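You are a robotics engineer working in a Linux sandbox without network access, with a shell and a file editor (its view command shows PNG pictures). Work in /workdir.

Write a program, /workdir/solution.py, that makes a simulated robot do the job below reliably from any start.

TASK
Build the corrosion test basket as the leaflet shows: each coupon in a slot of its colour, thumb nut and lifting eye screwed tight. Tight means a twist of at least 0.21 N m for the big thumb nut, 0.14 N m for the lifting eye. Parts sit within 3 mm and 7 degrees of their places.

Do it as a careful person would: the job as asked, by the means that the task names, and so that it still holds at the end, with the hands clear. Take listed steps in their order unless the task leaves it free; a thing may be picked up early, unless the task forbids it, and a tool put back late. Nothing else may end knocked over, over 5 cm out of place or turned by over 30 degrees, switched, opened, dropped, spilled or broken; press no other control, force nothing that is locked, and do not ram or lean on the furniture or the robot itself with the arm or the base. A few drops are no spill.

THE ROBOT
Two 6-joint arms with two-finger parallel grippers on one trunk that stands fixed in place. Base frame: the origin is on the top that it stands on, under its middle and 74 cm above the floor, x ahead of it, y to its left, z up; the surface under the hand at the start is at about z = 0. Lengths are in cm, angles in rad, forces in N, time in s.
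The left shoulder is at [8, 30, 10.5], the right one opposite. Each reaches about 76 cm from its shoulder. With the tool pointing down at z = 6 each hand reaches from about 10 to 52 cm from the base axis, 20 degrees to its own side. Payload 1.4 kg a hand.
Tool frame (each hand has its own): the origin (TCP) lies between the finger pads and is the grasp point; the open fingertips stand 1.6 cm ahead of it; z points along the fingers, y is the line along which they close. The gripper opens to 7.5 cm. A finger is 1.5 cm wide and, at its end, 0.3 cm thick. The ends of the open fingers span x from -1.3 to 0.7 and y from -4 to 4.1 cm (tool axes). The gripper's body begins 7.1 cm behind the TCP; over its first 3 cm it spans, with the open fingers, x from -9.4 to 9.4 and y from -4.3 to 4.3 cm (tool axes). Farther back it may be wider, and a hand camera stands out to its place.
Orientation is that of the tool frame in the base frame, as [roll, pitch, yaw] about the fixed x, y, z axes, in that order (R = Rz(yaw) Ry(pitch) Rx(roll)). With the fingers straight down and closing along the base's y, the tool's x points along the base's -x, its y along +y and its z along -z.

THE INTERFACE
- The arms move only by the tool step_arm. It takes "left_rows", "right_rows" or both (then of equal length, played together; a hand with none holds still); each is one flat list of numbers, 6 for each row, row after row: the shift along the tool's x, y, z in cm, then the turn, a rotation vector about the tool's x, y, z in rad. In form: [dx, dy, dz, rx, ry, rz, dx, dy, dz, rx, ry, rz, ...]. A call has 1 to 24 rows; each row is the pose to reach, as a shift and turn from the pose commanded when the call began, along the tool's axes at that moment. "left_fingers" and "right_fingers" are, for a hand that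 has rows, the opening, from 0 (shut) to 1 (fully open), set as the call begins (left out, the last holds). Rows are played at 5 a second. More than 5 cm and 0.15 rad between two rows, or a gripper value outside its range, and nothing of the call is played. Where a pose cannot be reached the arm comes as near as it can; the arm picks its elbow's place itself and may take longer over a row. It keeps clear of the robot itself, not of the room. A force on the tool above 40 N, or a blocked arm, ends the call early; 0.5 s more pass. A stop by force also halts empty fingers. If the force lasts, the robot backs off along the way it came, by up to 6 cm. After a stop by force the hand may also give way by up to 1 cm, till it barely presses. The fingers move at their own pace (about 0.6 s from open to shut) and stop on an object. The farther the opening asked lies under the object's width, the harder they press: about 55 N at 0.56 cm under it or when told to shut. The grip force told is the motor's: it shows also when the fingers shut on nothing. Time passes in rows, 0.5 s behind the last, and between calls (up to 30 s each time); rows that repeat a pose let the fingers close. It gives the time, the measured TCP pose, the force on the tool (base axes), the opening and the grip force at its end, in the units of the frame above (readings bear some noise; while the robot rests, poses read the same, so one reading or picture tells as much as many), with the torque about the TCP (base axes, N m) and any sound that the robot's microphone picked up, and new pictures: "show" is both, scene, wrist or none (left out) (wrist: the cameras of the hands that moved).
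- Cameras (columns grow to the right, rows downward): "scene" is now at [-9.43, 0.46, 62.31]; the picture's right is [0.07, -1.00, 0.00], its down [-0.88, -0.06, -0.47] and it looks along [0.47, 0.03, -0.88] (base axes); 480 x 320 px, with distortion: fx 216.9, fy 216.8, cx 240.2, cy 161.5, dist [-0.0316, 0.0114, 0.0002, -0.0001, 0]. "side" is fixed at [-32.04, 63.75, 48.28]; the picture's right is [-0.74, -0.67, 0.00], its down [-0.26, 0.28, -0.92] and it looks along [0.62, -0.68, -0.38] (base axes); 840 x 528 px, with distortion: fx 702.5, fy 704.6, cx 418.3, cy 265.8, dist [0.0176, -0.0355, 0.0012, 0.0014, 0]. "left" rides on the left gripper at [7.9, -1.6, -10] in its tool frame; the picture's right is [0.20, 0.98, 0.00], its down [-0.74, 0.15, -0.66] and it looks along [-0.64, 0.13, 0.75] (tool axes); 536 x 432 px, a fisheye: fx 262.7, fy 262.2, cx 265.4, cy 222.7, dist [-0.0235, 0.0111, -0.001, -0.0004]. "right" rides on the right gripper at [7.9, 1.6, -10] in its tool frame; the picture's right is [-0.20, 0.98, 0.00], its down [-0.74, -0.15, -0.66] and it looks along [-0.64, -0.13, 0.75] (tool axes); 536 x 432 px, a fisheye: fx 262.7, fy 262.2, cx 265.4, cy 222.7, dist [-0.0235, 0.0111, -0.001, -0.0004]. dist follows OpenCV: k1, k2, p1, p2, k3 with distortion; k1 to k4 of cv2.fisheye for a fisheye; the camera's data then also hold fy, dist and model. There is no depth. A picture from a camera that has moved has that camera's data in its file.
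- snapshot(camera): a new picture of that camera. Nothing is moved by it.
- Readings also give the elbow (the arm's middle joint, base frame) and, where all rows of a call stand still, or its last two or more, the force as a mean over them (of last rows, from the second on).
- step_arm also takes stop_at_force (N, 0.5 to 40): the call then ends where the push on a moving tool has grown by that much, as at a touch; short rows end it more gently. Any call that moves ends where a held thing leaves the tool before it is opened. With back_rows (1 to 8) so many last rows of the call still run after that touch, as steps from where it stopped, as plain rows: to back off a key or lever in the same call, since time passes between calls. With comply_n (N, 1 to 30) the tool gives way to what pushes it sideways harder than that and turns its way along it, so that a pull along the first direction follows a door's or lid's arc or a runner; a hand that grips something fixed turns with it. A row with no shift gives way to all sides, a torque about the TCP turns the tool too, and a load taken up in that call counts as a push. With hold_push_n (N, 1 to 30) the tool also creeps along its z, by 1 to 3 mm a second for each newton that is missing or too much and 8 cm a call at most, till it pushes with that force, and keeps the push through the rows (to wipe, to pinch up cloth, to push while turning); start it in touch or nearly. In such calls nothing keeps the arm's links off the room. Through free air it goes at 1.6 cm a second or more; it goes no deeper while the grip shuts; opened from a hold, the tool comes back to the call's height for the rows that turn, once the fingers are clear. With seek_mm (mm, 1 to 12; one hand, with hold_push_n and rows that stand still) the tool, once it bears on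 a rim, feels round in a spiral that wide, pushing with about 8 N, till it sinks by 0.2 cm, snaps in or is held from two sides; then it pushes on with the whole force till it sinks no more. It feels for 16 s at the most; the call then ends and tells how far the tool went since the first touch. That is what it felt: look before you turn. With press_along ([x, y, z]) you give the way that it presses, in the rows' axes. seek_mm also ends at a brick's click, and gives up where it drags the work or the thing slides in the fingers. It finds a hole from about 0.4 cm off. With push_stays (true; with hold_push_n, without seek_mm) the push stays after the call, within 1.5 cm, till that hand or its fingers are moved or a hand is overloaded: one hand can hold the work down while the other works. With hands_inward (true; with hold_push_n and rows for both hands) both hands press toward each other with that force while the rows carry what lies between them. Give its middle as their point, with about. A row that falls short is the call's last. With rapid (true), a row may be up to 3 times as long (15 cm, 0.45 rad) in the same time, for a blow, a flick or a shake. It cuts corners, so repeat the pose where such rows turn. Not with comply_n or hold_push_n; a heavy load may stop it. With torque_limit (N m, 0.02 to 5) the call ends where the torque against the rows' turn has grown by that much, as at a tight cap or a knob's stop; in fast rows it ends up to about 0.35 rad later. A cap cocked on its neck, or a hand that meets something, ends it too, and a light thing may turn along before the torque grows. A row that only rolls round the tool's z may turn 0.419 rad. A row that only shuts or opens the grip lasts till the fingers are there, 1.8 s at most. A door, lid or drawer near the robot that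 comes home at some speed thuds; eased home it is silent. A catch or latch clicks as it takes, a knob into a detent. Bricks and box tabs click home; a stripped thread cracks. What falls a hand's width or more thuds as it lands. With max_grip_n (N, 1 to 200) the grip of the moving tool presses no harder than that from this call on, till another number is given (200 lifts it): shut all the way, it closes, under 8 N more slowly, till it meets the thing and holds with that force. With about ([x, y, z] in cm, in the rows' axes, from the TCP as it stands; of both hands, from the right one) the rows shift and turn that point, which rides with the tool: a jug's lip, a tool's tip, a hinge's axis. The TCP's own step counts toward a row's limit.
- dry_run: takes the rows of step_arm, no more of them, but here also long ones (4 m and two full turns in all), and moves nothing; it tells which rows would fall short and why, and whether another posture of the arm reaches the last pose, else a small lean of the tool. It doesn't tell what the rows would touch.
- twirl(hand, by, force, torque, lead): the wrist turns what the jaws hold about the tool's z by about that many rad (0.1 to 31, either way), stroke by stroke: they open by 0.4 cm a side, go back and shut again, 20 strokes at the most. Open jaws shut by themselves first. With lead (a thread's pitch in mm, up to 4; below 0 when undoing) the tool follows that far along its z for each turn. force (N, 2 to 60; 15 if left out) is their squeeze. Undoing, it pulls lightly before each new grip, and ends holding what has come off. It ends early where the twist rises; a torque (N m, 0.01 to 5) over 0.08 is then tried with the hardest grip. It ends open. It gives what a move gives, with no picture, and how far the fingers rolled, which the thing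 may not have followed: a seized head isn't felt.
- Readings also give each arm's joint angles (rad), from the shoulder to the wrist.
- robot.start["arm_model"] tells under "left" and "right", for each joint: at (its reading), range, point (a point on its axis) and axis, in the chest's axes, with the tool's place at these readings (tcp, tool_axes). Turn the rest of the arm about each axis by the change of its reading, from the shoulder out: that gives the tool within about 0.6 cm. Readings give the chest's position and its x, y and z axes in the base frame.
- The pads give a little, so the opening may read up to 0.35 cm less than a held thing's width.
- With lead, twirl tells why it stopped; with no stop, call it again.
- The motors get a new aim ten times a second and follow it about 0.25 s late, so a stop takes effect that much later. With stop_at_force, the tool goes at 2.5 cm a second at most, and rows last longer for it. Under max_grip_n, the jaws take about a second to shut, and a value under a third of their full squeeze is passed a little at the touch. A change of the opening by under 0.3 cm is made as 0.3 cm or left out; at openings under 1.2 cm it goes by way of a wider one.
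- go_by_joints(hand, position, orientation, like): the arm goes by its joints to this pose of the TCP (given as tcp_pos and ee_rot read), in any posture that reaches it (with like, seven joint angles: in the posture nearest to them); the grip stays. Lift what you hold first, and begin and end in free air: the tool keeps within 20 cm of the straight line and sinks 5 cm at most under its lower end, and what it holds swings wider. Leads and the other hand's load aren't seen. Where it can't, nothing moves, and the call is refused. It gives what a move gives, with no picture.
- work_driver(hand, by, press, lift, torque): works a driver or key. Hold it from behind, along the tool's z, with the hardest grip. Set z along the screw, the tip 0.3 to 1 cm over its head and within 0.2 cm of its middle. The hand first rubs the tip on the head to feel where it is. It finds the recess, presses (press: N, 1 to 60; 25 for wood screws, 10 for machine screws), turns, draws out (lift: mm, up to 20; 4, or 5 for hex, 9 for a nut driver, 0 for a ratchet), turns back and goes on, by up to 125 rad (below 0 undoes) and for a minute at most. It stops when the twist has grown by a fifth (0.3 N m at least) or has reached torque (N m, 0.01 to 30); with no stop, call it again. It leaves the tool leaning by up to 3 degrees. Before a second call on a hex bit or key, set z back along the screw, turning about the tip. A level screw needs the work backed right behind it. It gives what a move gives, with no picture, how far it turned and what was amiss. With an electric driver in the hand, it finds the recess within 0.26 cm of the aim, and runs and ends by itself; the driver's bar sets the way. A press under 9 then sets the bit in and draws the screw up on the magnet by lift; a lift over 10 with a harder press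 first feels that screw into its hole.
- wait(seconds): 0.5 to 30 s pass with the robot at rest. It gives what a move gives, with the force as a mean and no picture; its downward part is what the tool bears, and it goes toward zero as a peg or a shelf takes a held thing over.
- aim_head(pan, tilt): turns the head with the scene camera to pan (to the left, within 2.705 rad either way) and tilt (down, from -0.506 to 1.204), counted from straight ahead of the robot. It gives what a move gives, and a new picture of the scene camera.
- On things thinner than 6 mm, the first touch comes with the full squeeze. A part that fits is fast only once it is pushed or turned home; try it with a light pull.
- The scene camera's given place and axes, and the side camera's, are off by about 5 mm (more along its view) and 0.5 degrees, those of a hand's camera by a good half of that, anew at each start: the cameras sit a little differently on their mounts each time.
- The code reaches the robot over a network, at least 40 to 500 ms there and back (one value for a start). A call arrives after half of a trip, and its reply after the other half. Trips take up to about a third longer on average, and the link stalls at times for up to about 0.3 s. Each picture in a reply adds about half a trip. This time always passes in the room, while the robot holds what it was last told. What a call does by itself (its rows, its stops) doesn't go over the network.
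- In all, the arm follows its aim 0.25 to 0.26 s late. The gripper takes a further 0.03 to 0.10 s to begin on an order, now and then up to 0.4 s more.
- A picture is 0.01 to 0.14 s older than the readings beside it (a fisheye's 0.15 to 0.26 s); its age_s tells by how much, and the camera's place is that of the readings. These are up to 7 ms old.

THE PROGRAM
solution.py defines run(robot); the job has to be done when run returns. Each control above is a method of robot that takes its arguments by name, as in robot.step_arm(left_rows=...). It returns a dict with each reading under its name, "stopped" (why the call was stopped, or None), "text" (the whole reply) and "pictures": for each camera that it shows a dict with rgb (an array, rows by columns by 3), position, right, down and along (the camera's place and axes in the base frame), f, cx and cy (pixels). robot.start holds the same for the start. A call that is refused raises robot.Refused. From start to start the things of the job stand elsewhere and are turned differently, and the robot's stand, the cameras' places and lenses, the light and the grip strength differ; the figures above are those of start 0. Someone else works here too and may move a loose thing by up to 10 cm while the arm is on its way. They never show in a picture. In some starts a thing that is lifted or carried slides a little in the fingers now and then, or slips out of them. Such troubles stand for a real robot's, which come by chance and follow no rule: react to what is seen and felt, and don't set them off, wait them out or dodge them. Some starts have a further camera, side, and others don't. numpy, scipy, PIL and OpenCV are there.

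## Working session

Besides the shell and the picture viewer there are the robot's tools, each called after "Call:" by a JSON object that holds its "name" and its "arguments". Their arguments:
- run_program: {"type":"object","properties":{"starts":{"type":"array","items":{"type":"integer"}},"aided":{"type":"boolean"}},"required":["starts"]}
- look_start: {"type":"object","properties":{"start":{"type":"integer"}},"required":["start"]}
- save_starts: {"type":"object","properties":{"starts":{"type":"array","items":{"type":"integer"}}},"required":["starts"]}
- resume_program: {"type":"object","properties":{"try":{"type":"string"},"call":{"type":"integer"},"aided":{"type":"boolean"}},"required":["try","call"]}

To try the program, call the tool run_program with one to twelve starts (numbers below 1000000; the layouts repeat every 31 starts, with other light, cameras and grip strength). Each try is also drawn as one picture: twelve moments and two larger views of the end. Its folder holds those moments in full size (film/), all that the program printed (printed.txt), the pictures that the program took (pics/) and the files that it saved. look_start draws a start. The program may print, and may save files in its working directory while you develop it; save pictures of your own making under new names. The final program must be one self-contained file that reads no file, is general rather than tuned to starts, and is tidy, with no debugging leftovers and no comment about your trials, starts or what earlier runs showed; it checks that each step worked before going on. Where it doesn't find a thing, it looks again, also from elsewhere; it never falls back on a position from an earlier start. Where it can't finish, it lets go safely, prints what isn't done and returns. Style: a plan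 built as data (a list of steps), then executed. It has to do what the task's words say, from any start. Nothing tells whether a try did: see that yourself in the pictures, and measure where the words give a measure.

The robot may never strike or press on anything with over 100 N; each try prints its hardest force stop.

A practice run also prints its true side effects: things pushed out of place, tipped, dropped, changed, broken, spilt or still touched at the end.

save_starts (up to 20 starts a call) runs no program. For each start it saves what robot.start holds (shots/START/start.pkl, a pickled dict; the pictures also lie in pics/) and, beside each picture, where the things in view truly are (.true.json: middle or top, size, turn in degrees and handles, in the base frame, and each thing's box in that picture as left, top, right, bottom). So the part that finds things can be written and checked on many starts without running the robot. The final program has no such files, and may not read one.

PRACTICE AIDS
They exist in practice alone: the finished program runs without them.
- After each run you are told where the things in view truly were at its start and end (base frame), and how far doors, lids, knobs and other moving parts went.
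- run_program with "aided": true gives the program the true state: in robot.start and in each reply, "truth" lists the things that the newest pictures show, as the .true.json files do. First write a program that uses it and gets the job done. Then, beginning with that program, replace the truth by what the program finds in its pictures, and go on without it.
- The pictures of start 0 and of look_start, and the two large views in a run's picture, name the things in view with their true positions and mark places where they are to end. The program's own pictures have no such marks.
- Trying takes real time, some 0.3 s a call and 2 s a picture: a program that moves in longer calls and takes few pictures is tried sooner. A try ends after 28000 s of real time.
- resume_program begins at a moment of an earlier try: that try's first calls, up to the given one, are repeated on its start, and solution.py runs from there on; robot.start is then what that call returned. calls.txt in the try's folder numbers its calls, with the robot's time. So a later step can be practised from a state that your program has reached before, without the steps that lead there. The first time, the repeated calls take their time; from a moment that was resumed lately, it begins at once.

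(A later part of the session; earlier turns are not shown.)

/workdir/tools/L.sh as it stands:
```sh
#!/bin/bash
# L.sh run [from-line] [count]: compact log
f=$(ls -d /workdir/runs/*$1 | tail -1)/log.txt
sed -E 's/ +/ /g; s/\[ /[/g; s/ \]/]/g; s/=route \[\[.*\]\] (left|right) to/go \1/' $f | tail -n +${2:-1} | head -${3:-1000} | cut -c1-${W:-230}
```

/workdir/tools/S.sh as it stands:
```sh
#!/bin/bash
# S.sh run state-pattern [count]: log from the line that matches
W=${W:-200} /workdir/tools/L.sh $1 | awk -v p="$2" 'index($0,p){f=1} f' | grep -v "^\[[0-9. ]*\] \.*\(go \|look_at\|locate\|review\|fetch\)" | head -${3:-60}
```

```bash
cd /workdir; cat src/h_plan.py
```

```text
# ---------------------------------------------------------------- choosing grips

PAD = np.array([0.05, 0.0, 1.1])
YAWS = np.arange(24) * 15 * DEG
# A part's weight and the squeeze that holds it (N), and after how many steps of yaw it looks the same again.
TRAITS = {"foot": (12.3, 60, 24), "carrier": (3.3, 60, 24), "sleeve": (0.0, 60, 1), "coupon": (0.3, 35, 12),
          "guard": (0.4, 35, 1), "keeper": (1.0, 35, 8), "washer": (0.0, 35, 1), "nut": (0.4, 35, 1),
          "eye": (0.4, 60, 1)}


class Handle:
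    """Ways to hold a kind of part where it is so wide: for each height and lean, one at each yaw of the tool.

    The heights are the fingertips' on a part that stands. With clearance they are the pads', and the fingers reach
    no farther than that past the axis of a part that lies. Keyed parts are held at those yaws only. A handle that is
    not final serves only to move the part on the bench."""

    def __init__(self, kind, heights, width, keyed=range(24), leans=range(-30, 51, 10), clearance=None, final=True):
        self.width, self.final = width, final
        self.weight, self.squeeze, self.symmetry = TRAITS[kind]
        self.hover = KINDS[kind][1][-1][-1] - min(heights) + 1.2
        self.press = 0.4 * (kind == "washer" or (clearance or 1) < 0.6)
        holds = [self.hold(height, lean * DEG, clearance) for height in heights for lean in leans]
        self.holds = np.array([[at(0, 0, 0, yaw) @ hold for yaw in YAWS] for hold in holds])
        balls = hand_balls("left", width + 1.8)
        points = balls[:, :3] @ np.swapaxes(self.holds[..., :3, :3], -1, -2) + self.holds[..., None, :3, 3]
        room = distances(points, np.array(Thing(kind, kind, np.eye(4)).blocks())).min(-1) - balls[:, 3]
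        self.usable = (room / needed_room(balls)).min(-1) > 0.7
        self.usable[:, [i for i in range(24) if i not in keyed]] = False

    @staticmethod
    def hold(height, lean, clearance):
        T = tool(height * UP, 0, lean) @ pose(-PAD)
        if clearance is None:
            return moved(T, (0.45 * np.cos(lean) + 0.62 * abs(np.sin(lean))) * UP)
        reach = np.max(np.sign(lean) * apply(T, FINGER_BALLS[:, :3])[:, 0] + FINGER_BALLS[:, 3])
        return moved(T, (-np.sign(lean) * max(reach + 0.07 - clearance, 0), 0, 0))

    def fits(self, gap):
        """Whether fingers that have shut to this gap hold the part."""
        return gap > 0.06 and abs(gap - self.width + 0.08) < 0.35


def needed_room(balls):
    """The fingertips may come closer to things than the rest of the hand."""
    return 0.12 + 0.07 * np.linalg.norm(balls[:, :3] - PAD, axis=1) * (balls[:, 2] < 0.5)


STANDING_HANDLES = {
    "foot": Handle("foot", [10.5], 0.8),
    "carrier": Handle("carrier", [2.05], 2.4, leans=(-25, -20, -15, 0, 15, 30, 45)),
    "sleeve": Handle("sleeve", [2.3], 1.8),
    "coupon": Handle("coupon", [5.4], 0.3, (0, 12), range(-30, 51, 5)),
    "guard": Handle("guard", [5.6], 1.0),
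    "keeper": Handle("keeper", [1.05], 2.4),
    "washer": Handle("washer", [0.1], 2.5),
    "nut": Handle("nut", [0.25], 3.2),
}
ACROSS = [sign * lean for sign in (1, -1) for lean in (50, 57, 65, 75, 90, 105, 120)]
LYING_HANDLES = {
    "sleeve": [Handle("sleeve", [2.9], 1.8, (6, 18), ACROSS, 0.9)],
    "coupon": [Handle("coupon", [5.9, 3.5], 2.0, (6, 18), ACROSS, 0.15),
               Handle("coupon", [5.9], 0.3, (0, 12), ACROSS, 1.0)],
    "guard": [Handle("guard", [5.9, 3.8, 1.5], 1.0, (6, 18), ACROSS, 0.5)],
    "eye": [Handle("eye", [EYE_RING], 3.1, (6, 18), (80, 85, 90, 100, 110), np.inf),
            Handle("eye", [0.9], 2.1, (5, 6, 7, 17, 18, 19), (*range(-140, -59, 10), *range(60, 141, 10)), np.inf,
                   final=False)],
}
TURNING_HANDLES = {
    "nut": STANDING_HANDLES["nut"],
    "eye": Handle("eye", [0.8], 2.1, (0, 12), range(-10, 21, 5), np.inf),
}
STROKE_GAP = 5.2
BEST_STATION = np.array([21.0, 1.0])


def penalty(merit):
    """What a grip of this merit costs when ways of doing the whole job are compared."""
    return (2.6 - merit) ** 2 + 8 * max(1 - merit, 0) if merit else 50


class Goal:
    """A pose for a part on a bearer (None: the bench), reached from rise above. No grip for it beats its worth."""

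    def __init__(self, T, bearer, rise, worth=3.0):
        self.pose, self.bearer, self.rise, self.worth = T, bearer, rise, worth
        self.merits = {}


class Grip:
    """An arm, a handle, one of its holds (the tool's pose in the part's axes), and the part's pose and bearer to be."""

    def __init__(self, merit, arm=None, handle=None, hold=None, goal=None, bearer=None):
        self.merit, self.arm, self.handle, self.hold, self.goal, self.bearer = merit, arm, handle, hold, goal, bearer


def best_of(grips):
    return max(grips, key=lambda grip: grip.merit, default=Grip(0.0))


class Planner:
    """Finds the arm and the grip that suit a part both where it is and where it is to go."""

    def __init__(self, bench):
        self.bench = bench

    def merits(self, arm, thing, tools, width, spare, rise):
        """How well each tool pose suits a grip of this width, opened by spare and reached from rise above; 0: not."""
        slack = np.minimum(arm.slack(tools), arm.slack(moved(tools, rise * UP)))
        spare_slack = slack - (0.04 if rise else -0.015)
        merits, reached = np.zeros(len(tools)), spare_slack > 0
        if reached.any():
            balls = np.r_[hand_balls(arm.side, width + spare), finger_balls(width)]
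            room = self.bench.room(tools[reached], balls, self.bench.obstacles(arm, self.bench.family(thing)))
            ratio = room / needed_room(balls)
            tips, rest = ratio[:, balls[:, 2] > 0.5].min(1), ratio[:, balls[:, 2] <= 0.5].min(1)
            lean = np.arccos(np.clip(-tools[reached, 2, 2], -1, 1))
            ease = np.minimum(slack[reached] / 0.2, 1) + np.minimum(rest / 2, 1) + 0.6 - 0.5 * lean
            ease *= np.interp(spare_slack[reached], (0, 0.055), (0.05, 1))
            ease *= self.bench.leeway(tools[reached], balls[::3])
            merits[reached] = np.maximum(ease, 0) * np.clip((rest - 0.4) / 0.5, 0, 1) ** 2 * (tips > 0.3)
        return merits

    def rate(self, arm, thing, handle, T, rise, wanted, spare):
        """The merits of the handle's wanted holds on the thing at pose T."""
        merits = np.zeros(wanted.shape)
        merits[wanted] = self.merits(arm, thing, T @ handle.holds[wanted], handle.width, spare, rise)
        return merits

    @staticmethod
    def handles(thing, T):
        return LYING_HANDLES[thing.kind] if tilt_of(T) > 0.3 else [STANDING_HANDLES[thing.kind]]

    def picks(self, arm, thing, handle, T, wanted=True):
        return self.rate(arm, thing, handle, T, 3.0 if tilt_of(T) > 0.3 else handle.hover, handle.usable & wanted, 1.8)

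    def places(self, arm, thing, handle, goal):
        """The merits of the handle's holds at the goal, for each turn of the part that looks the same there."""
        if (arm, handle) not in goal.merits:
            shifts = range(0, 24, handle.symmetry if goal.bearer else 24)
            wanted = np.any([np.roll(handle.usable, shift, 1) for shift in shifts], 0)
            wanted &= handle.final or not goal.bearer
            merits = np.minimum(self.rate(arm, thing, handle, goal.pose, goal.rise, wanted, 0.9), goal.worth)
            goal.merits[arm, handle] = np.array([np.roll(merits, -shift, 1) for shift in shifts])
        return goal.merits[arm, handle]

    def direct(self, thing, goals, T=None):
        """The best grip for taking the thing from where it is, or from the pose T, straight to one of the goals."""
        T, grips = thing.grounded if T is None else T, []
        for arm in self.bench.arms.values() if goals else ():
            for handle in self.handles(thing, T):
                places = [self.places(arm, thing, handle, goal) for goal in goals]
                picks = self.picks(arm, thing, handle, T, np.concatenate(places).any(0))
                for goal, merits in zip(goals, places):
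                    least = np.minimum(picks, merits)
                    merits = (least > 0) * (0.7 * least + 0.15 * (picks + merits))
                    turn, row, yaw = np.unravel_index(merits.argmax(), merits.shape)
                    grips.append(Grip(min(merits.max(), goal.worth), arm, handle, handle.holds[row, yaw],
                                      goal.pose @ at(0, 0, 0, YAWS[turn * handle.symmetry]), goal.bearer))
        return best_of(grips)

    def as_held(self, thing, goal, rise):
        """Of the poses that look the same as the goal, the best one for a thing as it is held; None if none will do."""
        goals = np.array([goal @ at(0, 0, 0, yaw) for yaw in YAWS[::thing.bearer.handle.symmetry]])
        merits = self.merits(thing.bearer, thing, goals @ inv(thing.local), thing.bearer.handle.width, 0.9, rise)
        return goals[merits.argmax()] if merits.any() else None

    def free_places(self, radius, but):
        """Places between the arms where a thing of this radius can stand, and the room around it there."""
        places = np.array([(x, y, 0.5) for x in np.arange(12, 42, 1.5) for y in np.arange(-24, 24.1, 1.5)])
        blocks = self.bench.obstacles(but=but)[1:]
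        blocks[:, 5] = 0
        room = np.minimum(distances(places, blocks).min(1), self.bench.clutter[cells_of(places)] - 2) - radius
        return places[room > 1.2, :2], room[room > 1.2]

    def detour(self, thing, goals, aside=0.0):
        """The best grip for putting the thing down, at least aside from the first goal, where it can go on from."""
        radius = max(thing.shape[0][4], 2.5, thing.shape[-1][-1] / 2)
        spots, room = self.free_places(radius, self.bench.family(thing))
        reach = np.array([np.linalg.norm(spots - shoulder[:2], axis=1) for shoulder in SHOULDERS.values()])
        order = np.argsort(np.maximum(reach.max(0), 38) - 2 * np.minimum(room, 6))
        best, tried = Grip(0.0), []
        for spot in spots[order]:
            if len(tried) == 12 or best.merit > 1.5:
                break
            if norm(spot - goals[0].pose[:2, 3]) > aside and all(norm(spot - other) > 5 for other in tried):
                tried.append(spot)
                stops = [Goal(T, None, 3.0, 0.85 * self.direct(thing, goals, T).merit)
                         for yaw in YAWS[::2] for T in at_rest(thing.kind, at(*spot, 0, yaw))]
                best = best_of([best, self.direct(thing, [stop for stop in stops if stop.worth > best.merit])])
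        return best

    def way(self, thing, goal):
        """The first grip on the thing's way to the goal: straight there, or by a seat in the rack or the bench."""
        rack, goals = self.bench.things["rack"], [goal]
        if self.direct(thing, goals).merit < 1.2 and thing.kind in ("coupon", "guard"):
            taken = [part.local[:3, 3] for part in self.bench.borne_by(rack)]
            goals += [Goal(rack.pose @ seat, rack, 2.2, 0.85 * self.direct(thing, [goal], rack.pose @ seat).merit)
                      for kind, seat in RACK_SEATS.values()
                      if kind == thing.kind and all(norm(seat[:3, 3] - place) > 1 for place in taken)]
        grip = self.direct(thing, goals)
        return best_of([grip, self.detour(thing, goals)]) if grip.merit < 1.2 and thing.bearer is None else grip

    def choose(self, thing, goal):
        """The first grip on the best way to the goal, with either end for its top if the thing's ends are alike."""
        grip = self.way(thing, goal)
        if thing.lying and thing.kind in REVERSIBLE:
            thing.reverse()
            other = self.way(thing, goal)
            if other.merit > grip.merit:
                return other
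            thing.reverse()
        return grip

    def stroke(self, thing, T):
        """The best arm and hold for half turns of a part at T; the hold is the one in the middle of the stroke."""
        handle, grips = TURNING_HANDLES[thing.kind], []
        for arm in self.bench.arms.values():
            wanted = np.tile(handle.usable.any(1)[:, None], 24)
            merits = self.rate(arm, thing, handle, T, 0.0, wanted, STROKE_GAP - handle.width)
            merits = np.min([np.roll(merits, shift, 1) for shift in range(-6, 7)], 0)
            grips.append(Grip(merits.max(), arm, handle, handle.holds.reshape(-1, 4, 4)[merits.argmax()]))
        return best_of(grips)

    def viewpoints(self, thing, arms):
        """Arms and tool poses for a clear look at a thing, the best first and each well apart from the others."""
        bench, target, options = self.bench, thing.middle, []
        others = [other for other in bench.things.values() if other.root is not thing.root]
        solids = [solid for other in others for solid in other.solids(other.pose)]
        marks = apply(thing.pose, thing.balls()[:, :3]) + 0.5 * UP if thing.lying else target[None] + 0.5 * UP
        back = {"rack": 17, "foot": 15, "carrier": 11, "keeper": 11}.get(thing.kind, 8) + 4 * (not thing.sighted)
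        choices = np.array([(yaw * DEG, lean * DEG, aside)
                            for yaw in range(-90, 91, 15) for lean in range(0, 61, 10) for aside in (0, 0.5, -0.5)])
        for arm in arms:
            tools = np.array([tool(target, heading(arm.side, target) + yaw, lean) @ at(0, aside * (back + 10), -back)
                              for yaw, lean, aside in choices])
            slack = arm.slack(tools)
            room = bench.room(tools, bench.balls(arm, Arm.OPEN), bench.obstacles(arm)).min(1)
            merit = (np.minimum(slack / 0.3, 1) + np.minimum(room / 5, 1) - np.abs(choices - [0, 0.35, 0]) @ [0.2, 1, 2]
                     - 0.02 * norm(target - SHOULDERS[arm.side]) - 0.6 * arm.parked)
            for i in np.flatnonzero((slack > 0.08) & (room > 2.3)):
                eye = (tools[i] @ arm.mount)[:3, 3]
                unseen = np.mean([hidden(eye, marks, solids, margin) for margin in (0.2, 1.0)])
                options.append((merit[i] - 4 * unseen, arm, tools[i]))
        chosen = []
        for _, arm, T in sorted(options, key=lambda option: -option[0]):
            if all(norm((T @ arm.mount - S @ other.mount)[:3, 3]) > 9 for other, S in chosen):
                chosen.append((arm, T))
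        return chosen

    def aiming_poses(self, arm, thing, entry):
        """Tool poses near the part's entry from which the camera sees past what the hand holds, the best first.

        The end of a slender part should show against the bare bench."""
        bench, options = self.bench, []
        asides = (7.5, 10.5, 13.5) if thing.shape[0][4] > 3 else (0.5, 2.5, 4.0, 5.5)
        standing = [solid for other in bench.things.values() if not other.held for solid in other.solids(other.pose)]
        shifts = [polar(aside, yaw, rise) for aside in asides for yaw in YAWS[::2] for rise in (1.6, 3.0)]
        tools = np.array([moved(entry, shift) @ inv(thing.local) for shift in shifts])
        room = bench.room(tools, bench.balls(arm, arm.gap), bench.obstacles(arm)).min(1)
        marks = [polar(5.6, yaw, 2.0) for yaw in YAWS[::2]] + [z * UP for z in (6, 9, 12, 14.5)]
        marks = np.r_[apply(bench.things["foot"].pose, marks), [entry[:3, 3]] * 4]
        for T, shift, slack, free in zip(tools, shifts, arm.slack(tools), room):
            if slack > 0.03 and free > 0.3:
                camera = T @ arm.mount
                solids = [solid_at(T, solid) for solid in hand_solids(arm.gap)] + thing.solids(T @ thing.local)
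                ahead = apply(inv(camera), marks)
                clear = ~hidden(camera[:3, 3], marks, solids, 0.2) & (np.hypot(*ahead.T[:2]) < 1.1 * ahead[:, 2])
                merit = 5 * min(clear.mean(), 0.75) + min(slack / 0.2, 1) + min(free, 1) - 0.13 * norm(shift)
                if thing.kind in ("coupon", "guard"):
                    ends = apply(T @ thing.local, np.outer([-1.5, -0.7, 0, 1, 2.5], UP))
                    merit -= hidden(camera[:3, 3], ends, standing, 0.4).mean()
                    merit -= hidden(camera[:3, 3], 3 * ends[:3] - 2 * camera[:3, 3], standing, 0.4).mean()
                options.append((merit, T))
        chosen = []
        for _, T in sorted(options, key=lambda option: -option[0]):
            if all(norm((T - other)[:3, 3]) > 3 for other in chosen):
                chosen.append(T)
        return chosen

    def rehearse(self, steps, station, limit):
        """The cost of the steps with the foot at this station; gives up at the limit."""
        things, cost = self.bench.things, 1.5 * max(17 - station[0, 3], 0)
        before = [(thing, thing.local, thing.bearer) for thing in things.values()]
        things["foot"].local = station
        for step in steps:
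            if cost >= limit:
                break
            thing = things[step.part]
            goal = Goal(things[step.on].pose @ step.seat, things[step.on], step.depth + 0.8)
            if step.action == "screw":
                merit = self.stroke(thing, goal.pose).merit
            else:
                merit = self.direct(thing, [goal]).merit
                by_detour = 0.45 * max(merits.max() for merits in goal.merits.values())
                if merit < by_detour and thing.bearer is None:
                    liftable = max(self.picks(arm, thing, handle, thing.grounded).max() for arm, handle in goal.merits)
                    merit = max(merit, min(0.45 * liftable, by_detour))
            thing.local, thing.bearer = step.seat, things[step.on]
            cost += penalty(merit)
        for thing, local, bearer in before:
            thing.local, thing.bearer = local, bearer
        return cost

    def clearing(self, steps):
        """A part that lies where the foot would stand best, and a grip that moves it aside; None if there is none."""
        things = self.bench.things
        gap = lambda step: norm(things[step.part].middle[:2] - BEST_STATION) - things[step.part].shape[0][4]
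        for step in sorted((step for step in steps if step.action == "fit"), key=gap):
            thing = things[step.part]
            if thing.bearer is None and gap(step) < 9:
                goal = Goal(at(*BEST_STATION) @ step.seat, things[step.on], step.depth + 0.8)
                grip = self.detour(thing, [goal], 11 + thing.shape[0][4])
                if grip.merit > 0.85:
                    return thing, grip
        return None

    def station(self, steps):
        """Where to build: a grip that moves the foot there (None where it stands well as it is), and the cost."""
        foot = self.bench.things["foot"]
        spots, room = self.free_places(6.0, [foot])
        left, right = (np.linalg.norm(spots - shoulder[:2], axis=1) for shoulder in SHOULDERS.values())
        awkward = (np.maximum(left - 35, 0) + np.maximum(right - 32, 0) + np.maximum(26 - np.minimum(left, right), 0)
                   + np.maximum(18 - spots[:, 0], 0) + np.maximum(3 - room, 0))
        best, least, tried = None, self.rehearse(steps, foot.pose, np.inf) - 1.0, []
        moving = lambda grip: 0.3 * penalty(grip.merit)
        for spot in spots[np.argsort(awkward)]:
            if len(tried) >= (5 if least < 5.5 else 12 if least < 9 else 30):
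                break
            if all(norm(spot - other) > 3.5 for other in tried):
                tried.append(spot)
                for yaws in YAWS.reshape(6, 4).T:
                    goals = [Goal(at(*spot, 0, yaw_of(foot.pose) + yaw), None, 5.5) for yaw in yaws]
                    grips = [grip for grip in (self.direct(foot, [goal]) for goal in goals) if grip.merit]
                    if grips:
                        grip = min(grips, key=lambda one: moving(one) + self.rehearse(steps[:1], one.goal, np.inf))
                        cost = moving(grip) + self.rehearse(steps, grip.goal, least - moving(grip))
                        if cost < least:
                            best, least = grip, cost
        return best, least
```

```bash
cd /workdir; W=200 tools/S.sh 033_start130 "6 fit coupon 2" 200 | cut -c1-200 | grep -av "in_hand\|sight_\|spot_" | head -150
```

```text
[148 332.7] STATE 148 6 fit coupon 2
[148 332.7] fit <fit coupon 2>
[149 332.7] ..pick coupon 2 grip(2.4 right w0.3 lean 10/10 to carrier)
[154 352.4] ...=see True right rack est [33.4 -10.11 -0.04] yaw -3.3 tilt 0.1
[156 357.4] ...=settle None miss [-0.01 0.08 0.1] rot [0.02 -0.16 -0.21] droop [-2 -5 0 -4 1 -2]
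[157 359.7] ...=fingers None tcp [27.32 -6.84 7.5] lean 10 gap 0.21 F [0.4 -0.6 0.6] lag [0 -3 0 -2 -1 -3]
[158 361.8] ..=pick None tcp [27.28 -6.82 10.46] lean 10 gap 0.21 F [1.4 1.1 -0.8] lag [-3 -2 -7 3 2 -3]
[158 361.8] .insert coupon 2 1.40 0.00
[158 361.8] ..take_aim coupon 2 1.40
[160 367.1] ...=see True right coupon 2 est [14.11 12.45 4.79] yaw 120.8 tilt 1.9 inhand [1.13 -0.03 7.67] TRUE [15.1, 12.2, 8.7] z0 5.2 yaw -59.0 tilt 1
[160 367.1] ...=see True right foot est [20.18 9.18 -0.01] yaw 61.1 tilt 0.2 TRUE [21.1, 9.3, 7.4] z0 0.0 yaw 63.0 tilt 0
[164 375.9] ...=settle None miss [0.06 0.06 0.11] rot [0.14 -0.3 0.01] droop [-1 2 -2 0 0 -3]
[165 378.2] ...=push_to 0.48 to 0.40 rel [-0.08 0.06 0.88 -0.32 -0.14 0.06] F [0.3 -0.4 2.3]
[165 378.2] ..=enter True coupon 2 at -0.52
[166 380.0] ..=push_to 1.31 to -0.45 rel [-0.09 0.03 0.86 -0.84 -0.61 -0.06] F [0.2 0.5 6.6]
[166 380.0] .let_go coupon 2
[168 382.5] ! step_arm None | heard: thud
[168 382.5] ..=fingers None tcp [18.39 11.89 10.6] lean 10 gap 1.22 F [0.2 0.1 -0.3] lag [-1 3 0 -1 1 -2]
[170 384.4] ..=see True right foot est [20.14 9.18 -0.04] yaw 61.1 tilt 0.2 TRUE [21.1, 9.3, 7.4] z0 0.0 yaw 63.0 tilt 0
[170 384.4] fit83 refine_coupon2 share 0.05 n 1 moved [-0.01 -0.04 -0. 0.38 -0.08 -0.84]
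[170 384.4] fit84 refine_coupon2 share 0.05 n 1 moved [-0.01 -0.04 -0. 0.38 -0.08 -0.84]
[170 384.4] .=see False right coupon 2 est [18.29 12.27 1.87] yaw 121.1 tilt 0.2 local [1.8 3.12 0.4 0. 0. 60.] TRUE [22.8, 12.5, 5.5] z0 2.0 yaw 62.0 tilt 0
[172 390.2] ...=see True right foot est [20.25 8.93 0.22] yaw 60.7 tilt 0.6 TRUE [21.1, 9.3, 7.4] z0 0.0 yaw 63.0 tilt 0
[172 390.2] fit86 refine_coupon2 share 0.28 n 10 moved [-0.01 -0.03 0.14 0.82 -0.53 -0.42]
[172 390.2] fit87 refine_coupon2 share 0.28 n 10 moved [-0.01 -0.03 0.14 0.82 -0.53 -0.42]
[172 390.2] ..=see False right coupon 2 est [18.43 12.02 2.15] yaw 120.7 tilt 0.6 local [1.8 3.12 0.4 0. 0. 60.] TRUE [22.8, 12.5, 5.5] z0 2.0 yaw 62.0 tilt 0
[175 394.4] ...=see True right foot est [20.19 9.1 0.04] yaw 61.1 tilt 0.1 TRUE [21.1, 9.3, 7.4] z0 0.0 yaw 63.0 tilt 0
[175 394.4] fit90 refine_coupon2 share 0.00 n 0 moved [0. 0. 0. 0. 0. -0.]
[175 394.4] fit91 refine_coupon2 share 0.00 n 0 moved [0. 0. 0. 0. 0. -0.]
[175 394.4] ..=see False right coupon 2 est [18.34 12.19 1.95] yaw 121.1 tilt 0.1 local [1.8 3.12 0.4 0. 0. 60.] TRUE [22.8, 12.5, 5.5] z0 2.0 yaw 62.0 tilt 0
[178 399.0] ...=see True right foot est [20.23 9.06 0.22] yaw 61.0 tilt 0.4 TRUE [21.1, 9.3, 7.4] z0 0.0 yaw 63.0 tilt 0
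[178 399.0] fit94 refine_coupon2 share 0.08 n 3 moved [-0.02 -0.01 -0. 0.06 0.08 -0.62]
[178 399.0] fit95 refine_coupon2 share 0.08 n 3 moved [-0.02 -0.01 -0. 0.06 0.08 -0.62]
[178 399.0] ..=see False right coupon 2 est [18.39 12.15 2.13] yaw 121.0 tilt 0.4 local [1.8 3.12 0.4 0. 0. 60.] TRUE [22.8, 12.5, 5.5] z0 2.0 yaw 62.0 tilt 0
[179 399.0] TROUBLE the coupon 2 is not seen in its place
[179 399.0] recover <fit coupon 2>
[180 401.4] .=fingers None tcp [15.16 7.12 15.48] lean 30 gap 7.49 F [0.9 0.1 -0.7] lag [-1 0 -8 1 0 -2]
[181 403.4] fit <fit coupon 2>
[182 403.4] ..=see True right foot est [20.23 9.11 0.19] yaw 61.1 tilt 0.4 TRUE [21.1, 9.3, 7.4] z0 0.0 yaw 63.0 tilt 0
[182 403.4] fit97 refine_coupon2 share 0.08 n 3 moved [-0.06 -0.02 -0. 0.26 -0.83 0.17]
[182 403.4] fit98 refine_coupon2 share 0.08 n 3 moved [-0.06 -0.02 -0. 0.26 -0.83 0.17]
[182 403.4] .=see False right coupon 2 est [18.39 12.19 2.1] yaw 121.1 tilt 0.4 local [1.8 3.12 0.4 0. 0. 60.] TRUE [22.8, 12.5, 5.5] z0 2.0 yaw 62.0 tilt 0
[184 406.9] ...=see True right foot est [20.26 9.01 0.15] yaw 60.8 tilt 0.4 TRUE [21.1, 9.3, 7.4] z0 0.0 yaw 63.0 tilt 0
[184 406.9] fit100 refine_coupon2 share 0.06 n 2 moved [-0.02 -0.01 -0. 0.3 -0.36 -0.33]
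[184 406.9] fit101 refine_coupon2 share 0.06 n 2 moved [-0.02 -0.01 -0. 0.3 -0.36 -0.33]
[184 406.9] ..=see False right coupon 2 est [18.42 12.1 2.07] yaw 120.8 tilt 0.4 local [1.8 3.12 0.4 0. 0. 60.] TRUE [22.8, 12.5, 5.5] z0 2.0 yaw 62.0 tilt 0
[187 411.2] ...=see True right foot est [20.23 9.17 0.05] yaw 61.1 tilt 0.1 TRUE [21.1, 9.3, 7.4] z0 0.0 yaw 63.0 tilt 0
[187 411.2] fit104 refine_coupon2 share 0.00 n 0 moved [0. 0. 0. -0. 0. 0.]
[187 411.2] fit105 refine_coupon2 share 0.00 n 0 moved [0. 0. 0. -0. 0. 0.]
[187 411.2] ..=see False right coupon 2 est [18.38 12.25 1.96] yaw 121.1 tilt 0.1 local [1.8 3.12 0.4 0. 0. 60.] TRUE [22.8, 12.5, 5.5] z0 2.0 yaw 62.0 tilt 0
[190 415.9] ...=see True right foot est [20.19 9.08 0.15] yaw 61.0 tilt 0.4 TRUE [21.1, 9.3, 7.4] z0 0.0 yaw 63.0 tilt 0
[190 415.9] fit108 refine_coupon2 share 0.06 n 2 moved [0.01 0.01 0. -0.01 -0.03 0.24]
[190 415.9] fit109 refine_coupon2 share 0.06 n 2 moved [0.01 0.01 0. -0.01 -0.03 0.24]
[190 415.9] ..=see False right coupon 2 est [18.35 12.17 2.05] yaw 121.0 tilt 0.4 local [1.8 3.12 0.4 0. 0. 60.] TRUE [22.8, 12.5, 5.5] z0 2.0 yaw 62.0 tilt 0
[191 415.9] .hunt coupon 2
[195 428.6] ..inspect coupon 2 [9.75 18.69]
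[200 442.5] ...=find [[5.62 16.61 0.15],0.95] 
[200 442.5] ...=see True left coupon 2 est [5.15 16.31 -0.31] yaw 104.3 tilt 90.0 TRUE [9.8, 17.7, 0.2] z0 0.0 yaw 104.0 tilt 90
[200 442.5] ..=inspect [left,] coupon 2 est [5.15 16.31 -0.31] yaw 104.3 tilt 90.0 TRUE [9.8, 17.7, 0.2] z0 0.0 yaw 104.0 tilt 90
[200 442.5] TROUBLE the coupon 2 is not seen in its place
[200 442.5] recover <fit coupon 2>
[201 445.6] .=fingers None tcp [21.47 20.54 11.47] lean 20 gap 7.49 F [0.9 -0.5 0.8] lag [1 1 4 -1 -5 1]
[202 447.6] fit <fit coupon 2>
[203 447.6] ..pick coupon 2 grip(1.4 left w2.0 lean 65/65 to rack)
[204 453.7] ! step_arm None | left hand out of reach, approached as far as the arm can: row 24 (row 24: the arm would meet the robot's body; short by 0.3 cm and 0.0 rad)
[204 453.7] TROUBLE the left arm was stopped: out of reach
[204 453.7] recover <fit coupon 2>
[205 455.1] .=fingers None tcp [5.56 16.18 7.81] lean 25 gap 3.8 F [-0.3 0.9 0.2] lag [2 -2 0 2 0 0]
[206 457.4] fit <fit coupon 2>
[207 457.4] ..pick coupon 2 grip(1.4 right w2.0 lean 65/65 to rack)
[210 472.2] ...=route None right to [5.72 16.46 4.21] lean 25
[213 487.2] ! step_arm None | right hand out of reach, approached as far as the arm can: row 12 (row 12: the arm would meet the robot's body; short by 0.5 cm and 0.0 rad)
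[213 487.2] TROUBLE the right arm was stopped: out of reach
[213 487.2] recover <fit coupon 2>
[214 488.6] .=fingers None tcp [5.53 16.39 7.91] lean 25 gap 3.8 F [0.3 -0.9 0.4] lag [0 0 -1 0 0 0]
[215 490.9] fit <fit coupon 2>
[216 490.9] ..pick coupon 2 grip(1.6 left w2.0 lean 90/90 to None)
[222 518.9] ! step_arm None | left hand out of reach, approached as far as the arm can: row 5 (row 5: the arm would meet the robot's body; short by 0.5 cm and 0.0 rad)
[222 518.9] TROUBLE the left arm was stopped: out of reach
[222 518.9] recover <fit coupon 2>
[223 520.3] .=fingers None tcp [6.17 16.77 6.95] lean 0 gap 3.82 F [-2.8 -1.3 23.1] lag [1 1 0 0 1 1]
[224 522.6] fit <fit coupon 2>
[225 522.6] ..pick coupon 2 grip(1.5 left w2.0 lean -90/90 to None)
[226 526.1] ! step_arm None | left hand out of reach, approached as far as the arm can: row 10 (row 10: the arm would meet the robot's body; short by 0.5 cm and 0.122 rad)
[226 526.1] TROUBLE the left arm was stopped: out of reach
[226 526.1] recover <fit coupon 2>
[227 527.4] .=fingers None tcp [6.52 19.23 7.89] lean 1 gap 3.8 F [-0.1 -1.5 0.2] lag [2 3 -4 2 0 -6]
[228 529.8] fit <fit coupon 2>
[229 529.8] ..pick coupon 2 grip(1.5 left w2.0 lean 90/90 to None)
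[230 532.3] ! step_arm None | left hand out of reach, approached as far as the arm can: row 5 (row 5: the arm would meet the robot's body; short by 1.0 cm and 0.087 rad)
[230 532.3] TROUBLE the left arm was stopped: out of reach
[230 532.3] recover <fit coupon 2>
[231 533.7] .=fingers None tcp [7.92 18.12 7.51] lean 0 gap 3.8 F [0.4 -0.5 0.1] lag [1 1 -1 0 -1 1]
[232 536.0] fit <fit coupon 2>
[233 536.0] ..pick coupon 2 grip(1.6 left w2.0 lean -90/90 to None)
[234 539.1] ! step_arm None | left hand out of reach, approached as far as the arm can: row 8 (row 8: the arm would meet the robot's body; short by 0.2 cm and 0.052 rad)
[234 539.1] TROUBLE the left arm was stopped: out of reach
[234 539.1] recover <fit coupon 2>
[235 540.5] .=fingers None tcp [7.76 19.78 9.55] lean 1 gap 3.8 F [-0.4 -0.2 0.2] lag [1 2 -1 0 -1 1]
[236 542.8] fit <fit coupon 2>
[237 542.8] ..pick coupon 2 grip(1.5 left w2.0 lean 75/75 to None)
[238 546.7] ! step_arm None | left hand out of reach, approached as far as the arm can: row 8 (row 8: the arm would meet the robot's body; short by 1.1 cm and 0.122 rad)
[238 546.7] TROUBLE the left arm was stopped: out of reach
[238 546.7] recover <fit coupon 2>
[239 548.0] .=fingers None tcp [6.94 17.54 7.53] lean 9 gap 3.8 F [0.9 -0.8 0.1] lag [0 0 0 0 0 0]
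[240 550.4] fit <fit coupon 2>
[241 550.4] ..pick coupon 2 grip(1.5 left w2.0 lean 75/105 to None)
[242 553.7] ! step_arm None | left hand out of reach, approached as far as the arm can: row 5 (row 5: the arm would meet the robot's body; short by 0.6 cm and 0.052 rad)
[242 553.7] TROUBLE the left arm was stopped: out of reach
[242 553.7] Traceback (most recent call last):
 File "solution.py", line 2478, in go_on
 b.perform(step)
 ~~~~~~~~~^^^^^^
 File "solution.py", line 2264, in perform
 return getattr(self, step.action)(step)
 ~~~~~~~~~~~~~~~~~~~~~~~~~~^^^^^^
 File "solution.py", line 2416, in g
 try: r = f(self, *a, **k)
 ~^^^^^^^^^^^^^^^
 File "solution.py", line 2169, in fit
 self.fetch(step)
 ~~~~~~~~~~^^^^^^
 File "solution.py", line 2416, in g
 try: r = f(self, *a, **k)
 ~^^^^^^^^^^^^^^^
 File "solution.py", line 2088, in fetch
 self.pick(thing, grip)
 ~~~~~~~~~^^^^^^^^^^^^^
 File "solution.py", line 2416, in g
 try: r = f(self, *a, **k)
 ~^^^^^^^^^^^^^^^
 File "solution.py", line 2016, in pick
 self.bench.go(arm, moved(planned @ grip.hold, rise * UP), handle.width + 1.8)
 ~~~~~~~~~~~~~^^^^^^^^^^^^^^^^^^^^^^^^^^^^^^^^^^^^^^^^^^^^^^^^^^^^^^^^^^^^^^^^
 File "solution.py", line 1242, in go
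 self.travel(arm, goal, opening)
 ~~~~~~~~~~~^^^^^^^^^^^^^^^^^^^^
 File "solution.py", line 1255, in travel
 arm.follow(np.array(path), opening=opening)
 ~~~~~~~~~~^^^^^^^^^^^^^^^^^^^^^^^^^^^^^^^^^
 File "solution.py", line 1061, in follow
 self.play(np.r_[led, led[-1:], wanted[-1:]], **options)
 ~~~~~~~~~^^^^^^^^^^^^^^^^^^^^^^^^^^^^^^^^^^^^^^^^^^^^^^
 File "solution.py", line 1048, in play
 raise Trouble(f"the {self.side} arm was stopped: {reply['stopped'] or 'out of reach'}")
<run_path>.Trouble: the left arm was stopped: out of reach
```

```bash
cd /workdir; cat src/b_kin.py
```

```text
# ---------------------------------------------------------------- the arms' build
# Joint angles here: turn, shoulder, elbow, wrist pitch, wrist swing, roll.

SHOULDERS = {"left": np.array([6.0, 30.0, 10.5]), "right": np.array([6.0, -30.0, 10.5])}
UPPER_ARM, FOREARM, FOREARM_BEND, WRIST = 26.4, np.hypot(24.5, 6.0), np.arctan2(6.0, 24.5), 7.4
WRIST_TO_TCP = np.array([4.4, 0.0, 16.63])
POINT_DOWN = np.diag([-1.0, 1.0, -1.0])
JOINT_LOW = np.array([-2.4, -1.0, 0.5, -1.536, -1.45, -2.059])
JOINT_HIGH = np.array([2.4, 2.0, 3.0, 1.536, 1.45, 2.059])
JOINT_LEVERS = np.array([45, 45, 40, 25, 20, 14])


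def forward(side, q):
    """Tool pose of joint angles q, or a stack of poses of a stack of angles."""
    turn, shoulder, elbow, wrist, swing, roll = np.asarray(q, float).T
    pitch = shoulder + elbow + wrist - PI
    fore = shoulder + elbow - FOREARM_BEND
    out = 2 + UPPER_ARM * np.sin(shoulder) + FOREARM * np.sin(fore) - WRIST * np.sin(pitch)
    up = UPPER_ARM * np.cos(shoulder) + FOREARM * np.cos(fore) - WRIST * np.cos(pitch)
    R = Rotation.from_euler("ZYX", np.stack([turn, pitch, swing], -1)).as_matrix()
    R = R @ Rotation.from_rotvec(roll[..., None] * UP).as_matrix() @ POINT_DOWN
    T = np.zeros(R.shape[:-2] + (4, 4))
    T[..., :3, :3], T[..., 3, 3] = R, 1
    T[..., :3, 3] = SHOULDERS[side] + np.stack([out * np.cos(turn), out * np.sin(turn), up], -1) + R @ WRIST_TO_TCP
    return T


def inverse(side, T):
    """Joint angles of a tool pose or a stack of them, limits aside. Beyond its length the arm is stretched out."""
    x, y, z = np.moveaxis(T[..., :3, 3] - T[..., :3, :3] @ WRIST_TO_TCP - SHOULDERS[side], -1, 0)
    turn = np.arctan2(y, x)
    M, c, s = T[..., :3, :3] @ POINT_DOWN, np.cos(turn)[..., None], np.sin(turn)[..., None]
    ahead, aside = c * M[..., 0, :] + s * M[..., 1, :], c * M[..., 1, :] - s * M[..., 0, :]
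    pitch, roll = np.arctan2(ahead[..., 2], M[..., 2, 2]), np.arctan2(aside[..., 0], aside[..., 1])
    swing = np.arcsin(np.clip(-aside[..., 2], -1, 1))
    out, up = np.hypot(x, y) - 2 + WRIST * np.sin(pitch), z + WRIST * np.cos(pitch)
    span = np.hypot(out, up)
    corner = lambda a, b, opposite: np.arccos(np.clip((a * a + b * b - opposite ** 2) / (2 * a * b), -1, 1))
    shoulder = np.arctan2(out, up) - corner(UPPER_ARM, span, FOREARM)
    elbow = PI + FOREARM_BEND - corner(UPPER_ARM, FOREARM, span)
    return np.stack([turn, shoulder, elbow, PI + pitch - shoulder - elbow, swing, roll], -1)


def heading(side, place):
    """The direction from a shoulder to a place."""
    return np.arctan2(place[1] - SHOULDERS[side][1], place[0] - SHOULDERS[side][0])


def gravity_torques(q):
    """Rough weight moments (N m) about the shoulder, the elbow and the wrist."""
    upper = UPPER_ARM * np.sin(q[..., 1])
    fore = FOREARM * np.sin(q[..., 1] + q[..., 2] - FOREARM_BEND)
    hand = 10 * np.sin(q[..., 1] + q[..., 2] + q[..., 3])
    return 0.098 * np.stack([3.2 * upper + 1.95 * fore + hand, 1.95 * fore + hand, hand], -1)


# One finger, with y counted from its pad: the outline that its camera sees, its convex pieces, and balls that fill it.
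FINGER_OUTLINE = np.array([[0.647, 2.097, -4.467], [0.648, 0.753, -1.238], [0.654, 0.271, 1.449],
                           [0.616, 0.02, 1.51], [-0.588, -0.033, 1.341], [-4.179, 0.164, -2.624]])
FINGER_KNEE = [(0.68, 0.05, -1.3), (0.68, 0.78, -1.3), (-3.1, 0.05, -1.3), (-3.1, 0.6, -1.3)]
FINGER_PIECES = [FINGER_KNEE + [(0.68, 0, 1.55), (-0.5, 0, 1.55), (0.68, 0.28, 1.55), (-0.5, 0.28, 1.55)],
                 FINGER_KNEE + [(0.9, 0.3, -7.2), (0.8, 2.9, -6), (0.9, 2.8, -7.2), (-9, 0.3, -6), (-9, 1.5, -6)]]
FINGER_BALLS = np.array(
    [(0.5, 0.14, 1.42, 0.18), (-0.3, 0.14, 1.42, 0.18), (0.4, 0.22, 0.7, 0.26), (-0.9, 0.22, 0.7, 0.24)]
    + [(x, 0.28, -0.1, 0.3) for x in (0.4, -0.6, -1.6)] + [(x, 0.38, -1.2, 0.4) for x in (0.3, -0.6, -1.6, -2.6)]
    + [(x, 0.6, -2.3, 0.6) for x in (0.1, -1.1, -2.3, -3.4)] + [(x, 0.9, -3.7, 0.85) for x in (-0.1, -1.7, -3.3, -4.8)]
    + [(x, 1.35, -5.6, 1.3) for x in (-0.5, -2.5, -4.5)] + [(x, 0.9, -5.5, 0.9) for x in (-6.4, -8, -9.6)])
# The rail, the motors, the camera's stalk and the camera of the right hand.
BODY_BALLS = np.array(
    [(x, y, -8.3, 1.25) for x in (-0.4, -2.6, -5.4, -8.2) for y in (-3.8, -1.9, 0, 1.9, 3.8)]
    + [(-4.4, 0, z, 3.3) for z in (-11.5, -14.5, -17.5)] + [(-4.4, 0, -22, 4.5)]
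    + [(x, 0.6 + 0.12 * x, -12.4 + 0.12 * x, 0.7) for x in (-0.5, 1, 2.5, 4, 5.5)] + [(8.6, 1.75, -10.9, 1.9)])


def finger_balls(gap):
    finger = FINGER_BALLS + [0, gap / 2, 0, 0]
    return np.r_[finger, finger * [1, -1, 1, 1]]


def hand_balls(side, gap):
    return np.r_[finger_balls(gap), BODY_BALLS * [1, 1 if side == "right" else -1, 1, 1]]
```

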